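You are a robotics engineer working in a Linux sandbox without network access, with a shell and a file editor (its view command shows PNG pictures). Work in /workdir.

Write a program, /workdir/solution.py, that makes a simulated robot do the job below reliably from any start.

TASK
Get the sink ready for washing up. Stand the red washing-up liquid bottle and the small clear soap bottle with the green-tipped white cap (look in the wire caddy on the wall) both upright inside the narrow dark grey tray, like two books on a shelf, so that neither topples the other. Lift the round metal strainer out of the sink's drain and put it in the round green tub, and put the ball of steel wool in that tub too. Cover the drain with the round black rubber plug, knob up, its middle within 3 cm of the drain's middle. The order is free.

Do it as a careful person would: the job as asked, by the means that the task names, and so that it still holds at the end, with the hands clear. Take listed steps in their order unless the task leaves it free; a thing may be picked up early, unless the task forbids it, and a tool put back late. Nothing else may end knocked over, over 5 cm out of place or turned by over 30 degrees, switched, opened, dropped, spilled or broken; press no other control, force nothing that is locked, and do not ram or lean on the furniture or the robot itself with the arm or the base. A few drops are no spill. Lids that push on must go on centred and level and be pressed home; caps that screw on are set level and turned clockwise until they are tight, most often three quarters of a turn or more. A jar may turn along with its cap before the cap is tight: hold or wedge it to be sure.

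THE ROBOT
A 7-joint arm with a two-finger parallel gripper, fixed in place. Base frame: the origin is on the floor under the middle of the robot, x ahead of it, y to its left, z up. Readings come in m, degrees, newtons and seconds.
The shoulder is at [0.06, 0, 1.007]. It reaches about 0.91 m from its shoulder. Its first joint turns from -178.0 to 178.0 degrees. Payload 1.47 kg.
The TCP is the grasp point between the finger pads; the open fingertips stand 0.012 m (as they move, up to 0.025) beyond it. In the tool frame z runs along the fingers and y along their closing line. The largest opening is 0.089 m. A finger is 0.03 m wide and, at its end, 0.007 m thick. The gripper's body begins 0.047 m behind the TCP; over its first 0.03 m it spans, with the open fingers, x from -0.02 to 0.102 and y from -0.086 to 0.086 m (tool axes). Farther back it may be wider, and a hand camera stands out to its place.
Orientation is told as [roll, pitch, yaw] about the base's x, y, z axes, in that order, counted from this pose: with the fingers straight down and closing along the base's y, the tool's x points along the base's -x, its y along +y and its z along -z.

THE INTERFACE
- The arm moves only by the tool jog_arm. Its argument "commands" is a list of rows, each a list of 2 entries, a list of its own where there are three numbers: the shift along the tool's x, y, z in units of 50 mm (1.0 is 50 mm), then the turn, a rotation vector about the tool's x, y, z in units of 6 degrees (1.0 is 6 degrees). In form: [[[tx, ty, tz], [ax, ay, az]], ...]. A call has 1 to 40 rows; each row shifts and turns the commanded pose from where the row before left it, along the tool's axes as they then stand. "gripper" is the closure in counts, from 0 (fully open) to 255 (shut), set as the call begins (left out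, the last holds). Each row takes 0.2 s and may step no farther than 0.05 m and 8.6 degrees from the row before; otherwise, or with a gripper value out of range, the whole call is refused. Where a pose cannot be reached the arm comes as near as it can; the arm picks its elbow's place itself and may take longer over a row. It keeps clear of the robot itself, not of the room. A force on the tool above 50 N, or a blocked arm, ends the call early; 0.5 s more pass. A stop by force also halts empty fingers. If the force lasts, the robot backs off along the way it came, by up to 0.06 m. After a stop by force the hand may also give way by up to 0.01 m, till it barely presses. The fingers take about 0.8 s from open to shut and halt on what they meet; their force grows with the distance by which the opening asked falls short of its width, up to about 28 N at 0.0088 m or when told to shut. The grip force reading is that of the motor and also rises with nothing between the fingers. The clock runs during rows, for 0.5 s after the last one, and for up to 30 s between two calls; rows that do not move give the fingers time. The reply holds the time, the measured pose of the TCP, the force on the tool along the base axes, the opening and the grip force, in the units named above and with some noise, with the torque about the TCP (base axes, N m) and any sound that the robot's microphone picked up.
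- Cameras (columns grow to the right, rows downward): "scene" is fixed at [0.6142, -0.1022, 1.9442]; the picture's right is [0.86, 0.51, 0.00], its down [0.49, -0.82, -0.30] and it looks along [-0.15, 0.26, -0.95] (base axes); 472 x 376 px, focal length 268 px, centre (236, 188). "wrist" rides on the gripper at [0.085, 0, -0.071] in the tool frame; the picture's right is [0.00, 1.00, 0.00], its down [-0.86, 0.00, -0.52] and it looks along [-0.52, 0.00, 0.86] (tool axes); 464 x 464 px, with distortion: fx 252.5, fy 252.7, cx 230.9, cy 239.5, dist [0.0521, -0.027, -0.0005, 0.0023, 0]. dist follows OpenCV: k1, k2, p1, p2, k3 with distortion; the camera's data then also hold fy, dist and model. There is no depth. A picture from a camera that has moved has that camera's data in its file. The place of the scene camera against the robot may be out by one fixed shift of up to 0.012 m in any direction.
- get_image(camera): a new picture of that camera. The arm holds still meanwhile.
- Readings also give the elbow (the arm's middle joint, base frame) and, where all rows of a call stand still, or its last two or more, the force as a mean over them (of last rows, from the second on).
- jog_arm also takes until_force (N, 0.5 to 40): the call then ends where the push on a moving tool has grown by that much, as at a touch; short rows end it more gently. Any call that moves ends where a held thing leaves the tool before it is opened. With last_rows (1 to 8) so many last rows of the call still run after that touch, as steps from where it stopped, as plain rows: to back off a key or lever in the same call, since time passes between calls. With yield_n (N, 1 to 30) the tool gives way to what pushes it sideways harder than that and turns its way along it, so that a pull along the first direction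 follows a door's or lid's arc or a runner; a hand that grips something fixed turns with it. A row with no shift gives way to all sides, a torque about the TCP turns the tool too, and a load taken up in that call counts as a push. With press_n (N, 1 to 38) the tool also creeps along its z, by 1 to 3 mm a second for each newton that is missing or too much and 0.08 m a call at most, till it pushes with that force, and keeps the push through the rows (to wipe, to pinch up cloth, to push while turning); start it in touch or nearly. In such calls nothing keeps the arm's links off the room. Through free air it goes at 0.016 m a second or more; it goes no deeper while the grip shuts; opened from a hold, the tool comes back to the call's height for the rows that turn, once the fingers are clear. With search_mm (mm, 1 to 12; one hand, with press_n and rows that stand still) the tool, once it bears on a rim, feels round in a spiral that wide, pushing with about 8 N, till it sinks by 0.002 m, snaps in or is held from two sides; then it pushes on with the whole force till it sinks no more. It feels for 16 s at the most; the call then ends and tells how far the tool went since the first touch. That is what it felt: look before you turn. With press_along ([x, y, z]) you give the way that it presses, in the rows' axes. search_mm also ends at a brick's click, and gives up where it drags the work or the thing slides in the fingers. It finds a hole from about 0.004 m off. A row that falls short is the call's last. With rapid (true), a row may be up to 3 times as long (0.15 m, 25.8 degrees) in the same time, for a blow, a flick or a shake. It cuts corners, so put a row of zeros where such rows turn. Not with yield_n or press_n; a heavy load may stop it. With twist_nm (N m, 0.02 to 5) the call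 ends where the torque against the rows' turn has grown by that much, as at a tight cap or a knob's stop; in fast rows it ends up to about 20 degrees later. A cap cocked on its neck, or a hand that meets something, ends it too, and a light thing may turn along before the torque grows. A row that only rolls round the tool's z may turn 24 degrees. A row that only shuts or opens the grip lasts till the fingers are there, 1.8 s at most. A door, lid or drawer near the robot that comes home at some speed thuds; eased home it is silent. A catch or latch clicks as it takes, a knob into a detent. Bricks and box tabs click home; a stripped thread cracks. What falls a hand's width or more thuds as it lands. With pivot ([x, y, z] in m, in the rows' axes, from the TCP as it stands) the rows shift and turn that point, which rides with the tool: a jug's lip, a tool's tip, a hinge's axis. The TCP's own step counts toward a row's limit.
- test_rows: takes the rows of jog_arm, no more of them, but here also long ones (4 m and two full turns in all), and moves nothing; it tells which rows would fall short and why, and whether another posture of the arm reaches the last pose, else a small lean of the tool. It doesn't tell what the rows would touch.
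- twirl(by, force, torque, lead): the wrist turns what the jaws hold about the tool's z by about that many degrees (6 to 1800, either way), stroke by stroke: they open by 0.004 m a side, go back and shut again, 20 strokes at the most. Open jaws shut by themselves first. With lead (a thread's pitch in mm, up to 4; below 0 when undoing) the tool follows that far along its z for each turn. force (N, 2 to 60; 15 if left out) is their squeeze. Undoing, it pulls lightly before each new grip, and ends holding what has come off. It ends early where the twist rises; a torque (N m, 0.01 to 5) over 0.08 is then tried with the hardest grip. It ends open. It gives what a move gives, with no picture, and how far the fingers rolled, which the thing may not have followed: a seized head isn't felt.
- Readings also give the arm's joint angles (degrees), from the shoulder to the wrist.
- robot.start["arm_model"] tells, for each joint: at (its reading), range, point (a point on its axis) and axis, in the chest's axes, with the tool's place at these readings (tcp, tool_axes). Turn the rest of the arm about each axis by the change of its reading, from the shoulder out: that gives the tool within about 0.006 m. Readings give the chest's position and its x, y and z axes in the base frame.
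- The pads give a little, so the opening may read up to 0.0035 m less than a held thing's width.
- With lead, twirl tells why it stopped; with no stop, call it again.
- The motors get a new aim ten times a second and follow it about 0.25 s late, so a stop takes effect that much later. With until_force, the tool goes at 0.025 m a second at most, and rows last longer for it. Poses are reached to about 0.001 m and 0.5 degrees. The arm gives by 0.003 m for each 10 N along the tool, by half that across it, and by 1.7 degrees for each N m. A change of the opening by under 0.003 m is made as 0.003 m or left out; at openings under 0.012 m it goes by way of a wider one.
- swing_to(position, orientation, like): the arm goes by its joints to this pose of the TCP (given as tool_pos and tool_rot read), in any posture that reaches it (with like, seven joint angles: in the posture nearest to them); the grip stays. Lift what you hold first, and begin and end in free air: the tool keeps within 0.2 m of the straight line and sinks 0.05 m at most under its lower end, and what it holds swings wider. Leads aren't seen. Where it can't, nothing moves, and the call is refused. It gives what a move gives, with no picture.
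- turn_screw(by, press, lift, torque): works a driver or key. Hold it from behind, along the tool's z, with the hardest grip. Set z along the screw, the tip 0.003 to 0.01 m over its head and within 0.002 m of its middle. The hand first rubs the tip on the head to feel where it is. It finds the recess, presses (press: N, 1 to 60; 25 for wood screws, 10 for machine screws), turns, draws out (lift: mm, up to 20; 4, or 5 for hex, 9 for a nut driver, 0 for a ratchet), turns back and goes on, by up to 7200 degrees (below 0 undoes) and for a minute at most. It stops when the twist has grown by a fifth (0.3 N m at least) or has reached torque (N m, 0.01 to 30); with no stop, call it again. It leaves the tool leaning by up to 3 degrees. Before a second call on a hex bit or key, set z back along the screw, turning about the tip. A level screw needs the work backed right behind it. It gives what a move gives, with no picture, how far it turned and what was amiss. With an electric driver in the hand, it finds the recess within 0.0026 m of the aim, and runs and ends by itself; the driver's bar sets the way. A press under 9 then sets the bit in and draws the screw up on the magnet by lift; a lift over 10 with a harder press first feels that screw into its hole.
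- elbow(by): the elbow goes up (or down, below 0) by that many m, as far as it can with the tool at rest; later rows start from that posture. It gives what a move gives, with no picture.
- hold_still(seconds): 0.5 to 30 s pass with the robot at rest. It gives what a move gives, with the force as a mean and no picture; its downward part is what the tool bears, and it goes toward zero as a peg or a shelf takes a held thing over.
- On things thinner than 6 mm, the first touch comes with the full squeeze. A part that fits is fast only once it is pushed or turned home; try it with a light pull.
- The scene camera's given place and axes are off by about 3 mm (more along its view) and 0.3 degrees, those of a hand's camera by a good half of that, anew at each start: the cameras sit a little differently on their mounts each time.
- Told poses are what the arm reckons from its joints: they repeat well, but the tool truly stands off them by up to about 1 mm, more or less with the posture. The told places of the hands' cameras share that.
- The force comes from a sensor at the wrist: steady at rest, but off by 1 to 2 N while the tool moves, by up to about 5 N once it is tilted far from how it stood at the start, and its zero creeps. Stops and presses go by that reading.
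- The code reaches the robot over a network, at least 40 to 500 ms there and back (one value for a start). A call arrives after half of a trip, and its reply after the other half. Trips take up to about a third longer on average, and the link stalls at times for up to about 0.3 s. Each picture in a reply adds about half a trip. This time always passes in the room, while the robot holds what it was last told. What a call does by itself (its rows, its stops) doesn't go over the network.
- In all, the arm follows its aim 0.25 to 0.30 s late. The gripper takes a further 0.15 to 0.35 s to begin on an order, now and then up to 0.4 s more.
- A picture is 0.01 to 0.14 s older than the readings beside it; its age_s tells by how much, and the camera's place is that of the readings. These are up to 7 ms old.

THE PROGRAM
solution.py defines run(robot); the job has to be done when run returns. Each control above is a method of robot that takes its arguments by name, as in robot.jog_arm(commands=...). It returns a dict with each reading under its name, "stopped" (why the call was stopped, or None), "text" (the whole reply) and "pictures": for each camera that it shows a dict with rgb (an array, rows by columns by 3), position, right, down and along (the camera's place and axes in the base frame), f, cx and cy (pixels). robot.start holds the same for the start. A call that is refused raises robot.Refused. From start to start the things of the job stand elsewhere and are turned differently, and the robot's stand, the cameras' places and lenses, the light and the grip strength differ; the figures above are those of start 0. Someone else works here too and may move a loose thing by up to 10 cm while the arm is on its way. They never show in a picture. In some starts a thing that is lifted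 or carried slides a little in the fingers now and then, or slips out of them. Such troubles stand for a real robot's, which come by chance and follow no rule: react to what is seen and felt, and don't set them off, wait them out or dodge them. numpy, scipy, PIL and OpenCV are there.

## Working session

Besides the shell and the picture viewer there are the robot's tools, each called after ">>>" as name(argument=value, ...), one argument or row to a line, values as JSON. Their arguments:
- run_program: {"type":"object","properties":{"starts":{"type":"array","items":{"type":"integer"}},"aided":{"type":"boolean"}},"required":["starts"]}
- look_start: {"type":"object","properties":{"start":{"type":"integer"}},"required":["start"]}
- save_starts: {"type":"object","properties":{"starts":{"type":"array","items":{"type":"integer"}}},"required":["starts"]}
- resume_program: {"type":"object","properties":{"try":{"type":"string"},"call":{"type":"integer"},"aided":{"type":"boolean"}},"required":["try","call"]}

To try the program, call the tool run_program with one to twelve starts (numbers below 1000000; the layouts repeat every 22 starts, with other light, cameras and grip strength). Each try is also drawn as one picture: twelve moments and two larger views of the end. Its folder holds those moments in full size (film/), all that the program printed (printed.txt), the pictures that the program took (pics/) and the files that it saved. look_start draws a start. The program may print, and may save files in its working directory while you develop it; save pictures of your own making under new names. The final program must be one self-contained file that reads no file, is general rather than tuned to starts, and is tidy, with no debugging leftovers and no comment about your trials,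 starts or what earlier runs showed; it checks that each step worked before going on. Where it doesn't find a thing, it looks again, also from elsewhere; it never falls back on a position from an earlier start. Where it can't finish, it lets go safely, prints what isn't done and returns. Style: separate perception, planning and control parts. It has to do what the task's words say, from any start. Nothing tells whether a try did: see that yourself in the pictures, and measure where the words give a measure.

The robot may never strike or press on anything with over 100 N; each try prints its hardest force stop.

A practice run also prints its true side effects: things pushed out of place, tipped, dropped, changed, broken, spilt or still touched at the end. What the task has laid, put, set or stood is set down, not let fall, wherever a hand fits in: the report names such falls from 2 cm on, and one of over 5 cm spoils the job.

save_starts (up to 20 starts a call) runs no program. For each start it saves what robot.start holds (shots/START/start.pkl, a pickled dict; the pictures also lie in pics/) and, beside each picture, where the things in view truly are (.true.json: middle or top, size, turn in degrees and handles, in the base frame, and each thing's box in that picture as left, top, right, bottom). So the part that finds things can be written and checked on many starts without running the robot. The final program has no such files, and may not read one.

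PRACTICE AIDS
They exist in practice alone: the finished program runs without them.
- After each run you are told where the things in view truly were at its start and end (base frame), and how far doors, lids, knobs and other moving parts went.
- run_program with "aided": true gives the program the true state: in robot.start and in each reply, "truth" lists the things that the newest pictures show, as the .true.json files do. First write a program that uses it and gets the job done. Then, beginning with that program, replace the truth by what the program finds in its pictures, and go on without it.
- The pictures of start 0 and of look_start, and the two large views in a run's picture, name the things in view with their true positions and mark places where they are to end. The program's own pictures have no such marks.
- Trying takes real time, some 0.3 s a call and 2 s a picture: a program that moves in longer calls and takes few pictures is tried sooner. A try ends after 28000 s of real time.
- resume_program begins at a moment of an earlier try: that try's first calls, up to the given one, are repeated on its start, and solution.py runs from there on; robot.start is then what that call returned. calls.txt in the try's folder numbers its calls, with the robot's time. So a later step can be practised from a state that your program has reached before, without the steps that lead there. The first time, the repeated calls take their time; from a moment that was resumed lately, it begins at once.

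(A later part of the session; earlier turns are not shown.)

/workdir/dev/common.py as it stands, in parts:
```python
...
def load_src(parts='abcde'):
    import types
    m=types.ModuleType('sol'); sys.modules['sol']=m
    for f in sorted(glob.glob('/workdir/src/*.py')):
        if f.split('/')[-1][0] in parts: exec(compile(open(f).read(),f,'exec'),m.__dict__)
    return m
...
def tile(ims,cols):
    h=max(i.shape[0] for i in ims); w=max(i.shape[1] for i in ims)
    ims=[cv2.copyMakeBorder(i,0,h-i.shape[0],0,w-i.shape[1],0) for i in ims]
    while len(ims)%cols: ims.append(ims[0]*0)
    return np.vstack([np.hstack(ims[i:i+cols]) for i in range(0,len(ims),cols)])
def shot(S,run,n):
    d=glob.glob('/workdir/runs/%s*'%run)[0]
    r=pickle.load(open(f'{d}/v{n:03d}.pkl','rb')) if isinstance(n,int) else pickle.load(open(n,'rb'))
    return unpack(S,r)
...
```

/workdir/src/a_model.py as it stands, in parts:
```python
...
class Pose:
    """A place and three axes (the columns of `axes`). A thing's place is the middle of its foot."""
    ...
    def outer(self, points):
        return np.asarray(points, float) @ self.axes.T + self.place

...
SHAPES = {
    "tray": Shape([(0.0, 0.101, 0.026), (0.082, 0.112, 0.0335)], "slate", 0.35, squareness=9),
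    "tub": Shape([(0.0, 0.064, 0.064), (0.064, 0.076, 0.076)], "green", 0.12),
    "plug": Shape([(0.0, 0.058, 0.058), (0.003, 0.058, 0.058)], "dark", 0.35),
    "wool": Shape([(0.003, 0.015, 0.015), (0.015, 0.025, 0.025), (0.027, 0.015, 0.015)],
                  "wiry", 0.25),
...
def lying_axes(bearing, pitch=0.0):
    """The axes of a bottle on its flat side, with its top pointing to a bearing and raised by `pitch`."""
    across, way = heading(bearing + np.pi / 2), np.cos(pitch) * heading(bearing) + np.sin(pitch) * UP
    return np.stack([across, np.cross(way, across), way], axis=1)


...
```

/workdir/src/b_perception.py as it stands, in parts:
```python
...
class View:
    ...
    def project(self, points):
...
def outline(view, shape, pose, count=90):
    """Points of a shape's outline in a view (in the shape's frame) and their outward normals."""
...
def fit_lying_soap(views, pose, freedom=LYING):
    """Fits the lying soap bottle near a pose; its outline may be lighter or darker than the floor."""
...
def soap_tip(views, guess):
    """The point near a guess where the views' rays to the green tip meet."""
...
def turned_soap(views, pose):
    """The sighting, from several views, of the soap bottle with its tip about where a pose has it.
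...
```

>>> run_program(
  starts=[0,1,2,9,12,13],
  aided=true,
)

```text
start 0: the program ran to its end; ended at 1133 s after 726 calls; force stops 0; side effects: dish soap tipped; dish soap was dropped, not set down; picture: runs/019_start0/film.png
truly, at the start (base frame, m): washing-up liquid bottle middle [0.597, -0.158, 0.921], turned 51.0 degrees; door tray top [0.648, 0.053, 0.824], turned -58.0 degrees; dish soap bottle middle [0.497, 0.647, 0.995], turned -84.0 degrees; drain strainer middle [0.389, 0.456, 0.629], turned -45.0 degrees; small plastic tub middle [0.772, -0.182, 0.852], turned -46.0 degrees; steel scourer middle [0.82, -0.042, 0.835], turned -45.0 degrees; sink plug middle [0.514, -0.056, 0.835], turned -74.0 degrees; plug hole top [0.389, 0.456, 0.654], turned -45.0 degrees; cap of the red washing-up liquid bottle middle [0.597, -0.158, 1.018], turned 51.0 degrees; storage tray middle [0.648, 0.053, 0.861], turned -58.0 degrees
truly, at the end (base frame, m): washing-up liquid bottle middle [0.67, 0.014, 0.925], turned 127.0 degrees; door tray top [0.648, 0.053, 0.824], turned -58.0 degrees; dish soap bottle middle [0.378, 0.421, 0.67], turned 141.0 degrees; drain strainer middle [0.39, 0.457, 0.629], turned -45.0 degrees; small plastic tub middle [0.772, -0.182, 0.852], turned -46.0 degrees; steel scourer middle [0.798, -0.196, 0.839], turned -33.0 degrees; sink plug middle [0.514, -0.056, 0.835], turned -74.0 degrees; plug hole top [0.389, 0.456, 0.654], turned -45.0 degrees; cap of the red washing-up liquid bottle middle [0.67, 0.014, 1.022], turned 127.0 degrees; storage tray middle [0.648, 0.053, 0.861], turned -58.0 degrees; wire utensil holder middle [0.809, 0.212, 0.935], turned -45.0 degrees; swivel spout middle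 [0.588, 0.367, 0.958], turned to 41.0 degrees (shut 41.0, open 0.0); microfibre towel middle [0.712, 0.391, 1.189], its own corners [[0.681, 0.44, 1.033], [0.759, 0.363, 1.072], [0.732, 0.354, 1.079], [0.681, 0.404, 1.063]], 6% lying open; rubber band middle [0.59, 0.422, 1.026]; cutting board middle [0.904, 0.268, 0.949], turned -45.0 degrees
truly, parts that move: swivel spout turns from 41 (shut) to 0 (open) degrees: 41 at the start, 41 to 41 on the way, 41 at the end; mixer lever turns from 0 (shut) to 24 (open) degrees: -0 at the start, -0 to -0 on the way, -0 at the end; filter tap knob turns from 0 (shut) to 90 (open) degrees: -0 at the start, -0 to -0 on the way, -0 at the end; hot-cold swing of the mixer lever turns from 41 (shut) to -41 (open) degrees: 41 at the start, 41 to 41 on the way, 41 at the end; top drawer of the right unit slides from 0 (shut) to 455 (open) mm: 0 at the start, 0 to 0 on the way, 0 at the end
Not done: stand the soap bottle in the tray (the soap isn't to be seen).
Not done: put the strainer in the tub (the strainer doesn't stay put).
Not done: cover the drain with the plug (not seen in its place).

start 1: the program ran to its end; ended at 370 s after 200 calls; force stops 0; side effects: none; picture: runs/019_start1/film.png
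truly, at the start (base frame, m): washing-up liquid bottle middle [0.358, -0.505, 0.921], turned 10.0 degrees; door tray top [0.536, -0.378, 0.824], turned 99.0 degrees; dish soap bottle middle [0.795, 0.1, 0.995], turned -90.0 degrees; drain strainer middle [0.597, 0.047, 0.629], turned -90.0 degrees; small plastic tub middle [0.384, -0.685, 0.852], turned -33.0 degrees; steel scourer middle [0.55, -0.61, 0.835], turned -90.0 degrees; sink plug middle [0.354, -0.348, 0.835], turned -67.0 degrees; plug hole top [0.597, 0.047, 0.654], turned -90.0 degrees; cap of the red washing-up liquid bottle middle [0.358, -0.505, 1.018], turned 10.0 degrees; rubber band end middle [0.679, -0.184, 0.985]; storage tray middle [0.536, -0.378, 0.861], turned 99.0 degrees; swivel spout middle [0.676, -0.157, 0.958], turned to 41.0 degrees (shut 41.0, open 0.0); rubber band middle [0.716, -0.12, 1.026]; rubber band middle [0.719, -0.117, 1.025]; rubber band middle [0.724, -0.113, 1.025]; rubber band middle [0.727, -0.11, 1.025]
truly, at the end (base frame, m): washing-up liquid bottle middle [0.526, -0.335, 0.925], turned 96.0 degrees; door tray top [0.536, -0.378, 0.824], turned 99.0 degrees; dish soap bottle middle [0.543, -0.426, 0.875], turned -60.0 degrees; drain strainer middle [0.372, -0.683, 0.851], turned -128.0 degrees; small plastic tub middle [0.384, -0.685, 0.852], turned -33.0 degrees; steel scourer middle [0.409, -0.707, 0.839], turned -32.0 degrees; sink plug middle [0.597, 0.047, 0.669], turned -12.0 degrees; plug hole top [0.597, 0.047, 0.654], turned -90.0 degrees; cap of the red washing-up liquid bottle middle [0.526, -0.335, 1.022], turned 96.0 degrees; soap bottle cap middle [0.543, -0.426, 0.932], turned -60.0 degrees; storage tray middle [0.536, -0.378, 0.861],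 turned 99.0 degrees; swivel spout middle [0.676, -0.157, 0.958], turned to 41.0 degrees (shut 41.0, open 0.0); wire utensil holder middle [0.722, -0.422, 0.935], turned -90.0 degrees; microfibre towel middle [0.78, -0.227, 1.189], its own corners [[0.793, -0.171, 1.033], [0.794, -0.28, 1.072], [0.768, -0.268, 1.079], [0.767, -0.197, 1.063]], 6% lying open; mixer lever middle [0.75, -0.09, 1.071], turned to -0.0 degrees (shut 0.0, open 24.0); cutting board middle [0.828, -0.45, 0.949], turned -90.0 degrees
truly, parts that move: swivel spout turns from 41 (shut) to 0 (open) degrees: 41 at the start, 41 to 41 on the way, 41 at the end; filter tap knob turns from 0 (shut) to 90 (open) degrees: -0 at the start, -0 to -0 on the way, -0 at the end; mixer lever turns from 0 (shut) to 24 (open) degrees: -0 at the start, -0 to -0 on the way, -0 at the end; hot-cold swing of the mixer lever turns from 41 (shut) to -41 (open) degrees: 41 at the start, 41 to 41 on the way, 41 at the end

start 2: the program ran to its end; ended at 425 s after 221 calls; force stops 0; side effects: none; picture: runs/019_start2/film.png
truly, at the start (base frame, m): washing-up liquid bottle middle [0.357, -0.571, 0.921], turned 89.0 degrees; door tray top [0.475, -0.449, 0.824], turned 114.0 degrees; dish soap bottle middle [0.745, 0.05, 0.995], turned -90.0 degrees; drain strainer middle [0.547, -0.003, 0.629], turned -90.0 degrees; small plastic tub middle [0.317, -0.722, 0.852], turned -18.0 degrees; steel scourer middle [0.5, -0.66, 0.835], turned -90.0 degrees; sink plug middle [0.316, -0.446, 0.835], turned -85.0 degrees; plug hole top [0.547, -0.003, 0.654], turned -90.0 degrees; cap of the red washing-up liquid bottle middle [0.357, -0.571, 1.018], turned 89.0 degrees; rubber band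 end middle [0.629, -0.234, 0.985]; rubber band middle [0.666, -0.17, 1.026]; microfibre towel middle [0.73, -0.277, 1.189], its own corners [[0.743, -0.221, 1.033], [0.744, -0.33, 1.072], [0.718, -0.318, 1.079], [0.717, -0.247, 1.063]], 6% lying open; rubber band middle [0.669, -0.167, 1.025]; swivel spout middle [0.626, -0.207, 0.958], turned to 41.0 degrees (shut 41.0, open 0.0); rubber band middle [0.674, -0.163, 1.025]; rubber band middle [0.677, -0.16, 1.025]
truly, at the end (base frame, m): washing-up liquid bottle middle [0.459, -0.409, 0.925], turned 115.0 degrees; door tray top [0.475, -0.449, 0.824], turned 114.0 degrees; dish soap bottle middle [0.493, -0.494, 0.875], turned -66.0 degrees; drain strainer middle [0.314, -0.717, 0.851], turned -159.0 degrees; small plastic tub middle [0.317, -0.723, 0.852], turned -18.0 degrees; steel scourer middle [0.329, -0.759, 0.839], turned -51.0 degrees; sink plug middle [0.55, -0.005, 0.669], turned -24.0 degrees; plug hole top [0.547, -0.003, 0.654], turned -90.0 degrees; cap of the red washing-up liquid bottle middle [0.459, -0.409, 1.022], turned 115.0 degrees; soap bottle cap middle [0.493, -0.494, 0.932], turned -66.0 degrees; storage tray middle [0.475, -0.449, 0.861], turned 114.0 degrees; swivel spout middle [0.626, -0.207, 0.958], turned to 41.0 degrees (shut 41.0, open 0.0); wire utensil holder middle [0.672, -0.472, 0.935], turned -90.0 degrees; microfibre towel middle [0.73, -0.277, 1.189], its own corners [[0.743, -0.221, 1.033], [0.744, -0.33, 1.072], [0.718, -0.318, 1.079], [0.717, -0.247, 1.063]], 6% lying open; mixer lever middle [0.7, -0.14, 1.071], turned to -0.0 degrees (shut 0.0, open 24.0); cutting board middle [0.778, -0.5, 0.949], turned -90.0 degrees
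truly, parts that move: swivel spout turns from 41 (shut) to 0 (open) degrees: 41 at the start, 41 to 41 on the way, 41 at the end; filter tap knob turns from 0 (shut) to 90 (open) degrees: -0 at the start, -0 to -0 on the way, -0 at the end; mixer lever turns from 0 (shut) to 24 (open) degrees: -0 at the start, -0 to -0 on the way, -0 at the end; hot-cold swing of the mixer lever turns from 41 (shut) to -41 (open) degrees: 41 at the start, 41 to 41 on the way, 41 at the end; top drawer of the right unit slides from 0 (shut) to 455 (open) mm: 0 at the start, 0 to 0 on the way, 0 at the end

start 9: the program ran to its end; ended at 360 s after 184 calls; force stops 0; side effects: none; picture: runs/019_start9/film.png
truly, at the start (base frame, m): washing-up liquid bottle middle [0.261, -0.403, 0.921], turned -37.0 degrees; door tray top [0.522, -0.324, 0.824], turned 105.0 degrees; dish soap bottle middle [0.745, 0.2, 0.995], turned -90.0 degrees; drain strainer middle [0.547, 0.147, 0.629], turned -90.0 degrees; small plastic tub middle [0.329, -0.623, 0.852], turned -96.0 degrees; steel scourer middle [0.5, -0.51, 0.835], turned -90.0 degrees; sink plug middle [0.318, -0.225, 0.836], turned -5.0 degrees; plug hole top [0.547, 0.147, 0.654], turned -90.0 degrees; rubber band middle [0.666, -0.02, 1.026]; rubber band middle [0.669, -0.017, 1.025]; rubber band middle [0.674, -0.013, 1.025]; rubber band middle [0.677, -0.01, 1.025]; mixer lever middle [0.7, 0.01, 1.071], turned to -0.0 degrees (shut 0.0, open 24.0); rubber band middle [0.68, -0.007, 1.025]; rubber band middle [0.683, -0.005, 1.024]; swivel spout middle [0.626, -0.057, 0.958], turned to 41.0 degrees (shut 41.0, open 0.0)
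truly, at the end (base frame, m): washing-up liquid bottle middle [0.51, -0.282, 0.925], turned -72.0 degrees; door tray top [0.522, -0.324, 0.824], turned 105.0 degrees; dish soap bottle middle [0.535, -0.373, 0.875], turned -73.0 degrees; drain strainer middle [0.319, -0.614, 0.851], turned -146.0 degrees; small plastic tub middle [0.329, -0.623, 0.852], turned -96.0 degrees; steel scourer middle [0.346, -0.651, 0.839], turned -173.0 degrees; sink plug middle [0.55, 0.149, 0.669], turned 53.0 degrees; plug hole top [0.547, 0.147, 0.654], turned -90.0 degrees; cap of the red washing-up liquid bottle middle [0.51, -0.282, 1.022], turned -72.0 degrees; soap bottle cap middle [0.535, -0.373, 0.932], turned -73.0 degrees; storage tray middle [0.522, -0.324, 0.861], turned 105.0 degrees; wire utensil holder middle [0.672, -0.322, 0.935], turned -90.0 degrees; swivel spout middle [0.626, -0.057, 0.958], turned to 41.0 degrees (shut 41.0, open 0.0); microfibre towel middle [0.73, -0.127, 1.189], its own corners [[0.743, -0.071, 1.033], [0.744, -0.18, 1.072], [0.718, -0.168, 1.079], [0.717, -0.097, 1.063]], 6% lying open; cutting board middle [0.778, -0.35, 0.949], turned -90.0 degrees; mixer lever middle [0.7, 0.01, 1.071], turned to -0.0 degrees (shut 0.0, open 24.0)
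truly, parts that move: mixer lever turns from 0 (shut) to 24 (open) degrees: -0 at the start, -0 to -0 on the way, -0 at the end; swivel spout turns from 41 (shut) to 0 (open) degrees: 41 at the start, 41 to 41 on the way, 41 at the end; filter tap knob turns from 0 (shut) to 90 (open) degrees: -0 at the start, -0 to -0 on the way, -0 at the end; hot-cold swing of the mixer lever turns from 41 (shut) to -41 (open) degrees: 41 at the start, 41 to 41 on the way, 41 at the end; top drawer of the right unit slides from 0 (shut) to 455 (open) mm: 0 at the start, 0 to 0 on the way, 0 at the end

start 12: the program ran to its end; ended at 345 s after 201 calls; force stops 0; side effects: none; picture: runs/019_start12/film.png
truly, at the start (base frame, m): washing-up liquid bottle middle [0.296, -0.481, 0.921], turned -21.0 degrees; door tray top [0.485, -0.406, 0.824], turned -74.0 degrees; dish soap bottle middle [0.745, 0.1, 0.995], turned -90.0 degrees; drain strainer middle [0.547, 0.047, 0.629], turned -90.0 degrees; small plastic tub middle [0.354, -0.698, 0.852], turned 64.0 degrees; steel scourer middle [0.5, -0.61, 0.835], turned -90.0 degrees; sink plug middle [0.321, -0.338, 0.835], turned 33.0 degrees; plug hole top [0.547, 0.047, 0.654], turned -90.0 degrees; cap of the red washing-up liquid bottle middle [0.296, -0.481, 1.018], turned -21.0 degrees; rubber band end middle [0.629, -0.184, 0.985]; rubber band middle [0.666, -0.12, 1.026]; microfibre towel middle [0.73, -0.227, 1.189], its own corners [[0.743, -0.171, 1.033], [0.744, -0.28, 1.072], [0.718, -0.268, 1.079], [0.717, -0.197, 1.063]], 6% lying open; rubber band middle [0.669, -0.117, 1.025]; swivel spout middle [0.626, -0.157, 0.958], turned to 41.0 degrees (shut 41.0, open 0.0); rubber band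 middle [0.674, -0.113, 1.025]; rubber band middle [0.677, -0.11, 1.025]
truly, at the end (base frame, m): washing-up liquid bottle middle [0.477, -0.362, 0.925], turned -73.0 degrees; door tray top [0.485, -0.406, 0.824], turned -74.0 degrees; dish soap bottle middle [0.5, -0.453, 0.875], turned 94.0 degrees; drain strainer middle [0.346, -0.687, 0.852], turned -153.0 degrees; small plastic tub middle [0.355, -0.702, 0.852], turned 65.0 degrees; steel scourer middle [0.368, -0.739, 0.84], turned -54.0 degrees; sink plug middle [0.549, 0.048, 0.669], turned 92.0 degrees; plug hole top [0.547, 0.047, 0.654], turned -90.0 degrees; cap of the red washing-up liquid bottle middle [0.477, -0.362, 1.022], turned -73.0 degrees; soap bottle cap middle [0.5, -0.453, 0.932], turned 94.0 degrees; storage tray middle [0.485, -0.406, 0.861], turned -74.0 degrees; swivel spout middle [0.626, -0.157, 0.958], turned to 41.0 degrees (shut 41.0, open 0.0); wire utensil holder middle [0.672, -0.422, 0.935], turned -90.0 degrees; rubber band middle [0.666, -0.12, 1.026]; microfibre towel middle [0.73, -0.227, 1.189], its own corners [[0.743, -0.171, 1.033], [0.744, -0.28, 1.072], [0.718, -0.268, 1.079], [0.717, -0.197, 1.063]], 6% lying open; rubber band middle [0.669, -0.117, 1.025]
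truly, parts that move: swivel spout turns from 41 (shut) to 0 (open) degrees: 41 at the start, 41 to 41 on the way, 41 at the end; mixer lever turns from 0 (shut) to 24 (open) degrees: -0 at the start, -0 to -0 on the way, -0 at the end; hot-cold swing of the mixer lever turns from 41 (shut) to -41 (open) degrees: 41 at the start, 41 to 41 on the way, 41 at the end; filter tap knob turns from 0 (shut) to 90 (open) degrees: -0 at the start, -0 to -0 on the way, -0 at the end

start 13: the program ran to its end; ended at 361 s after 201 calls; force stops 0; side effects: none; picture: runs/019_start13/film.png
truly, at the start (base frame, m): washing-up liquid bottle middle [0.273, -0.489, 0.921], turned -132.0 degrees; door tray top [0.471, -0.367, 0.824], turned 107.0 degrees; dish soap bottle middle [0.745, 0.15, 0.995], turned -90.0 degrees; drain strainer middle [0.547, 0.097, 0.629], turned -90.0 degrees; small plastic tub middle [0.317, -0.654, 0.852], turned -71.0 degrees; steel scourer middle [0.458, -0.629, 0.835], turned 170.0 degrees; sink plug middle [0.273, -0.34, 0.835], turned 116.0 degrees; plug hole top [0.547, 0.097, 0.654], turned -90.0 degrees; rubber band end middle [0.629, -0.133, 0.985]; rubber band middle [0.666, -0.07, 1.026]; rubber band middle [0.669, -0.067, 1.025]; rubber band middle [0.674, -0.062, 1.025]; swivel spout middle [0.626, -0.107, 0.958], turned to 41.0 degrees (shut 41.0, open 0.0); rubber band middle [0.677, -0.06, 1.025]; rubber band middle [0.68, -0.057, 1.025]; rubber band middle [0.683, -0.055, 1.024]
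truly, at the end (base frame, m): washing-up liquid bottle middle [0.456, -0.325, 0.925], turned -75.0 degrees; door tray top [0.471, -0.367, 0.824], turned 107.0 degrees; dish soap bottle middle [0.484, -0.415, 0.875], turned 151.0 degrees; drain strainer middle [0.308, -0.65, 0.852], turned -138.0 degrees; small plastic tub middle [0.317, -0.654, 0.852], turned -71.0 degrees; steel scourer middle [0.335, -0.681, 0.839], turned -136.0 degrees; sink plug middle [0.548, 0.096, 0.669], turned -174.0 degrees; plug hole top [0.547, 0.097, 0.654], turned -90.0 degrees; cap of the red washing-up liquid bottle middle [0.456, -0.325, 1.022], turned -75.0 degrees; soap bottle cap middle [0.484, -0.415, 0.932], turned 151.0 degrees; storage tray middle [0.471, -0.367, 0.861], turned 107.0 degrees; swivel spout middle [0.626, -0.107, 0.958], turned to 41.0 degrees (shut 41.0, open 0.0); wire utensil holder middle [0.672, -0.372, 0.935], turned -90.0 degrees; microfibre towel middle [0.73, -0.177, 1.189], its own corners [[0.743, -0.121, 1.033], [0.744, -0.23, 1.072], [0.718, -0.218, 1.079], [0.717, -0.146, 1.063]], 6% lying open; mixer lever middle [0.7, -0.039, 1.071], turned to -0.0 degrees (shut 0.0, open 24.0); cutting board middle [0.778, -0.4, 0.949], turned -90.0 degrees
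truly, parts that move: swivel spout turns from 41 (shut) to 0 (open) degrees: 41 at the start, 41 to 41 on the way, 41 at the end; mixer lever turns from 0 (shut) to 24 (open) degrees: -0 at the start, -0 to -0 on the way, -0 at the end; filter tap knob turns from 0 (shut) to 90 (open) degrees: -0 at the start, -0 to -0 on the way, -0 at the end; hot-cold swing of the mixer lever turns from 41 (shut) to -41 (open) degrees: 41 at the start, 41 to 41 on the way, 41 at the end; top drawer of the right unit slides from 0 (shut) to 455 (open) mm: 0 at the start, 0 to 0 on the way, 0 at the end
```

```bash
cd /workdir && for s in 0 1 2 9 12 13; do echo == $s; sed -n '/DROP/,/placed soap/p' runs/019_start$s/log.txt | grep -v "find \(red\|tray\|tub\|plug\|wool\)\|^ *[0-9.]* *pic\|jog_arm\|order\|find soap 0.04 sup 0.[6-9]\|find soap 0.04 sup 1\|find soap.*none\|SETBACK in p\|searched" | cut -c1-120 | head -19; done
```

```text
== 0
  89.5 DROP soap [0.13  0.054 1.134]
  97.1    REST soap [0.378, 0.421, 0.67] tilt 124
 114.0     find soap 0.22 sup 0.55 vis 0.81 err -4.8 2.2 11.0 yaw -1.0 truetilt 124 LIES
 121.1     turned sup 0.46 vis 0.81
 121.1 soap False err -4.8 2.2 11.0 yaw -1.0 truetilt 124 tilt 90
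 124.8     find soap 0.30 sup 0.62 vis 0.82 err -11.6 -6.4 11.0 yaw -5.7 truetilt 124 LIES
 131.8     turned sup 0.50 vis 0.81
 131.8 soap False err -11.6 -6.4 11.0 yaw -5.7 truetilt 124 tilt 90
 147.1     find soap 0.22 sup 0.66 vis 0.48 err -10.3 1.0 11.0 yaw -11.3 truetilt 124 LIES
 155.7     turned sup 0.44 vis 0.82
 155.7 soap False err -10.3 1.0 11.0 yaw -11.3 truetilt 124 tilt 90
 176.2     find soap 0.22 sup 0.64 vis 0.53 err -11.2 -4.5 11.0 yaw -4.0 truetilt 124 LIES
 182.7     turned sup 0.48 vis 0.82
 182.7 soap False err -11.2 -4.5 11.0 yaw -4.0 truetilt 124 tilt 90
 195.2 SETBACK in search the soap isn't to be seen
 206.7     find soap 0.22 sup 0.49 vis 0.82 err -10.4 -7.2 11.0 yaw -12.1 truetilt 124 LIES
 212.8     turned sup 0.47 vis 0.81
 212.8 soap False err -10.4 -7.2 11.0 yaw -12.1 truetilt 124 tilt 90
 216.3     find soap 0.30 sup 0.60 vis 0.83 err -8.3 -4.1 11.0 yaw -8.2 truetilt 124 LIES
== 1
  99.2 DROP soap [0.083 0.049 1.133]
 107.3    REST soap [0.577, 0.035, 0.667] tilt 85
 124.7     find soap 0.30 sup 0.77 vis 0.82 err 1.5 -2.5 14.0 yaw -4.2 truetilt 85 LIES
 132.7     turned sup 0.75 vis 0.83
 132.7 soap True err -1.3 -2.3 7.5 yaw -4.2 truetilt 85 tilt 91
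 143.6 grasp soap az 165 lean 15 err -1.4 1.8 7.4 yaw -1.3 truetilt 85
 153.4 ASIDE [-0.073 -0.662  0.82 ] lies False az 9 lean 76
 168.9 lowered True 2.8 mm
 171.4    REST soap [0.54, -0.612, 0.871] tilt 0
 188.4 grasp soap az -72 lean 37 err 0.6 -1.9 0.5 yaw -21.5
 206.8 lined soap az -72 lean 37 held err 1.0 -2.5 1.0 yaw -21.9 tilt 0.2
 219.3 lowered True -0.3 mm
 221.8    REST soap [0.543, -0.426, 0.875] tilt 0
 224.9 placed soap cpu 0.4
== 2
  59.1 DROP soap [ 0.068 -0.027  1.125]
  64.3 SETBACK in line_up the soap slipped
  67.0    REST soap [0.508, -0.019, 0.674] tilt 51
  90.7     find soap 0.30 sup 0.86 vis 0.80 err -3.3 -2.6 7.0 yaw -1.0 truetilt 51 LIES
  97.5     turned sup 0.76 vis 0.80
  97.5 soap True err 0.2 3.9 9.2 yaw 6.2 truetilt 51 tilt 56
 113.0     turned sup 0.82 vis 0.80
 113.0 soap True err 2.7 -0.3 8.2 yaw -0.9 truetilt 51 tilt 58
 124.6     find soap 0.04 sup 0.50 vis 0.65 err -0.4 -0.7 10.1 yaw -3.0 truetilt 51 LIES
 124.6 grasp soap az -160 lean 15 err -0.4 -0.7 10.1 yaw -3.0 truetilt 51
 134.3 ASIDE [-0.013 -0.362  0.82 ] lies False az 24 lean 43
 150.6 lowered True 7.4 mm
 153.1    REST soap [0.549, -0.362, 0.871] tilt 0
 177.2 grasp soap az 54 lean 37 err 0.4 -0.7 0.5 yaw -0.5
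 198.2 lined soap az -126 lean 37 held err 0.1 1.2 0.1 yaw -0.6 truetilt 1 tilt 0.2
 210.8 lowered True 0.1 mm
 213.1    REST soap [0.493, -0.494, 0.875] tilt 0
 215.4 placed soap cpu 0.6
== 9
 131.4 DROP soap [0.193 0.05  1.097]
 139.4    REST soap [0.747, 0.203, 0.995] tilt 0
 162.6 grasp soap az 26 lean 48 err 3.6 0.2 -0.5 yaw -2.2
 186.2 lined soap az 44 lean 48 held err 1.6 1.0 -0.9 yaw -2.3 tilt 0.0
 199.2 lowered True -1.1 mm
 201.8    REST soap [0.535, -0.373, 0.875] tilt 0
 204.2 placed soap cpu 0.6
== 12
  90.6 DROP soap [0.097 0.049 1.134]
  98.0    REST soap [0.537, 0.108, 0.676] tilt 87
 114.5     find soap 0.30 sup 0.79 vis 0.81 err -1.3 1.1 5.0 yaw -0.5 truetilt 87 LIES
 121.9     turned sup 0.80 vis 0.83
 121.9 soap True err -2.9 1.9 0.6 yaw 0.3 truetilt 87 tilt 90
 133.2 grasp soap az 156 lean 15 err 3.0 -2.9 0.6 yaw 1.6 truetilt 87
 139.9    TRUTH soap [0.537, 0.108, 0.676] -> [0.54, 0.104, 0.676] yaw -116.0 -115.0 tilt 88
 142.1 ASIDE [-0.103 -0.632  0.82 ] lies False az 16 lean 75
 156.6 lowered True 1.9 mm
 158.8    REST soap [0.448, -0.582, 0.871] tilt 0
 175.5 grasp soap az -66 lean 37 err 1.6 0.2 0.5 yaw 10.5
 189.8 lined soap az -67 lean 37 held err 1.3 -0.3 -0.1 yaw 11.0 truetilt 1 tilt 0.2
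 201.7 lowered True -0.2 mm
 204.1    REST soap [0.5, -0.453, 0.875] tilt 0
 206.3 placed soap cpu 0.4
== 13
  98.6 DROP soap [ 0.059 -0.058  1.124]
 104.2 SETBACK in line_up the soap slipped
 106.7    REST soap [0.523, 0.085, 0.67] tilt 87
 120.2     find soap 0.22 sup 0.70 vis 0.80 err -1.6 -6.9 11.0 yaw -8.7 truetilt 87 LIES
 128.2     turned sup 0.75 vis 0.83
 128.2 soap True err 0.7 3.1 8.0 yaw 0.4 truetilt 87 tilt 94
 140.5 grasp soap az 148 lean 15 err 1.6 1.8 8.1 yaw -0.3 truetilt 87
 150.0 ASIDE [-0.103 -0.662  0.82 ] lies False az 17 lean 79
 165.0 lowered True 1.1 mm
 167.5    REST soap [0.462, -0.56, 0.871] tilt 0
 185.0 grasp soap az -55 lean 37 err 0.8 -0.8 0.5 yaw -44.1
 201.9 lined soap az -55 lean 37 held err 1.3 -1.5 0.2 yaw -44.0 tilt 0.3
 214.4 lowered True -0.1 mm
 216.7    REST soap [0.484, -0.415, 0.875] tilt 0
 219.8 placed soap cpu 0.5
```

```bash
cd /workdir && sed -n '/DROP/,$p' runs/019_start0/log.txt | grep "pic " | head -14 | awk '{printf "%s:%s ",$3,$4}'; cat > dev/e13.py <<'E'
from common import *
S=load_src('abc')
run=sys.argv[1]; ims=[]
for grp in sys.argv[2:]:
    rs=[shot(S,run,int(n)) for n in grp.split(',')]; vs=[r['view'] for r in rs]
    t={t['name']:t for t in rs[0]['truth']}['dish soap bottle']; c=np.array(t['centre']); ax=S.lying_axes(np.radians(t['yaw']-90),np.radians(90-t['tilt'])); P=S.Pose(c-0.0525*ax[:,2],ax)
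    s=S.turned_soap(vs,rs[0]['things']['soap']); print('tip',S.soap_tip(vs,rs[0]['things']['soap'].outer([0,0,.12])),'true',P.outer([0,0,.117]),'fit sup %.2f tilt %.0f bearing %.0f'%(s.support,np.degrees(s.pose.tilt),np.degrees(s.pose.bearing)),'true',t['tilt'],t['yaw']-90,'truefit %.2f'%S.fit_lying_soap(vs,P,S.SLANTING).support)
    for r,v in zip(rs,vs):
        q=v.project(c); k=2.5
        im=cv2.warpAffine(np.ascontiguousarray(r['picture']['rgb'][:,:,::-1]),np.array([[k,0,190-k*q[0]],[0,k,190-k*q[1]]]),(380,380),flags=cv2.INTER_CUBIC)
        for pose,col in ((s.pose,(0,0,255)),(P,(255,255,0))):
          for sh in (S.SHAPES['soap'],S.SOAP_CAP):
            for x in v.project(pose.outer(S.outline(v,sh,pose,30)[0])): cv2.circle(im,tuple(((x-q)*k+190).astype(int).tolist()),1,col,-1)
        ims.append(im)
cv2.imwrite('../view/a.png',tile(ims,3))
E
```

```text
16:free_hand/release 17:survey 18:search 19:search/measure_soap 20:search/measure_soap 21:search/measure_soap 22:search 23:search/measure_soap 24:search/measure_soap 25:search/measure_soap 26:search 27:search 28:search 29:search 
```

```bash
cd /workdir/dev && python3 e13.py 019_start0 19,20,21 23,24,25
```

```text
tip [0.4172 0.4757 0.681 ] true [0.4117 0.4626 0.6339] fit sup 0.46 tilt 75 bearing 40 true 124 51.0 truefit 0.69
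tip [0.4146 0.4633 0.681 ] true [0.4117 0.4626 0.6339] fit sup 0.50 tilt 95 bearing 44 true 124 51.0 truefit 0.65
```

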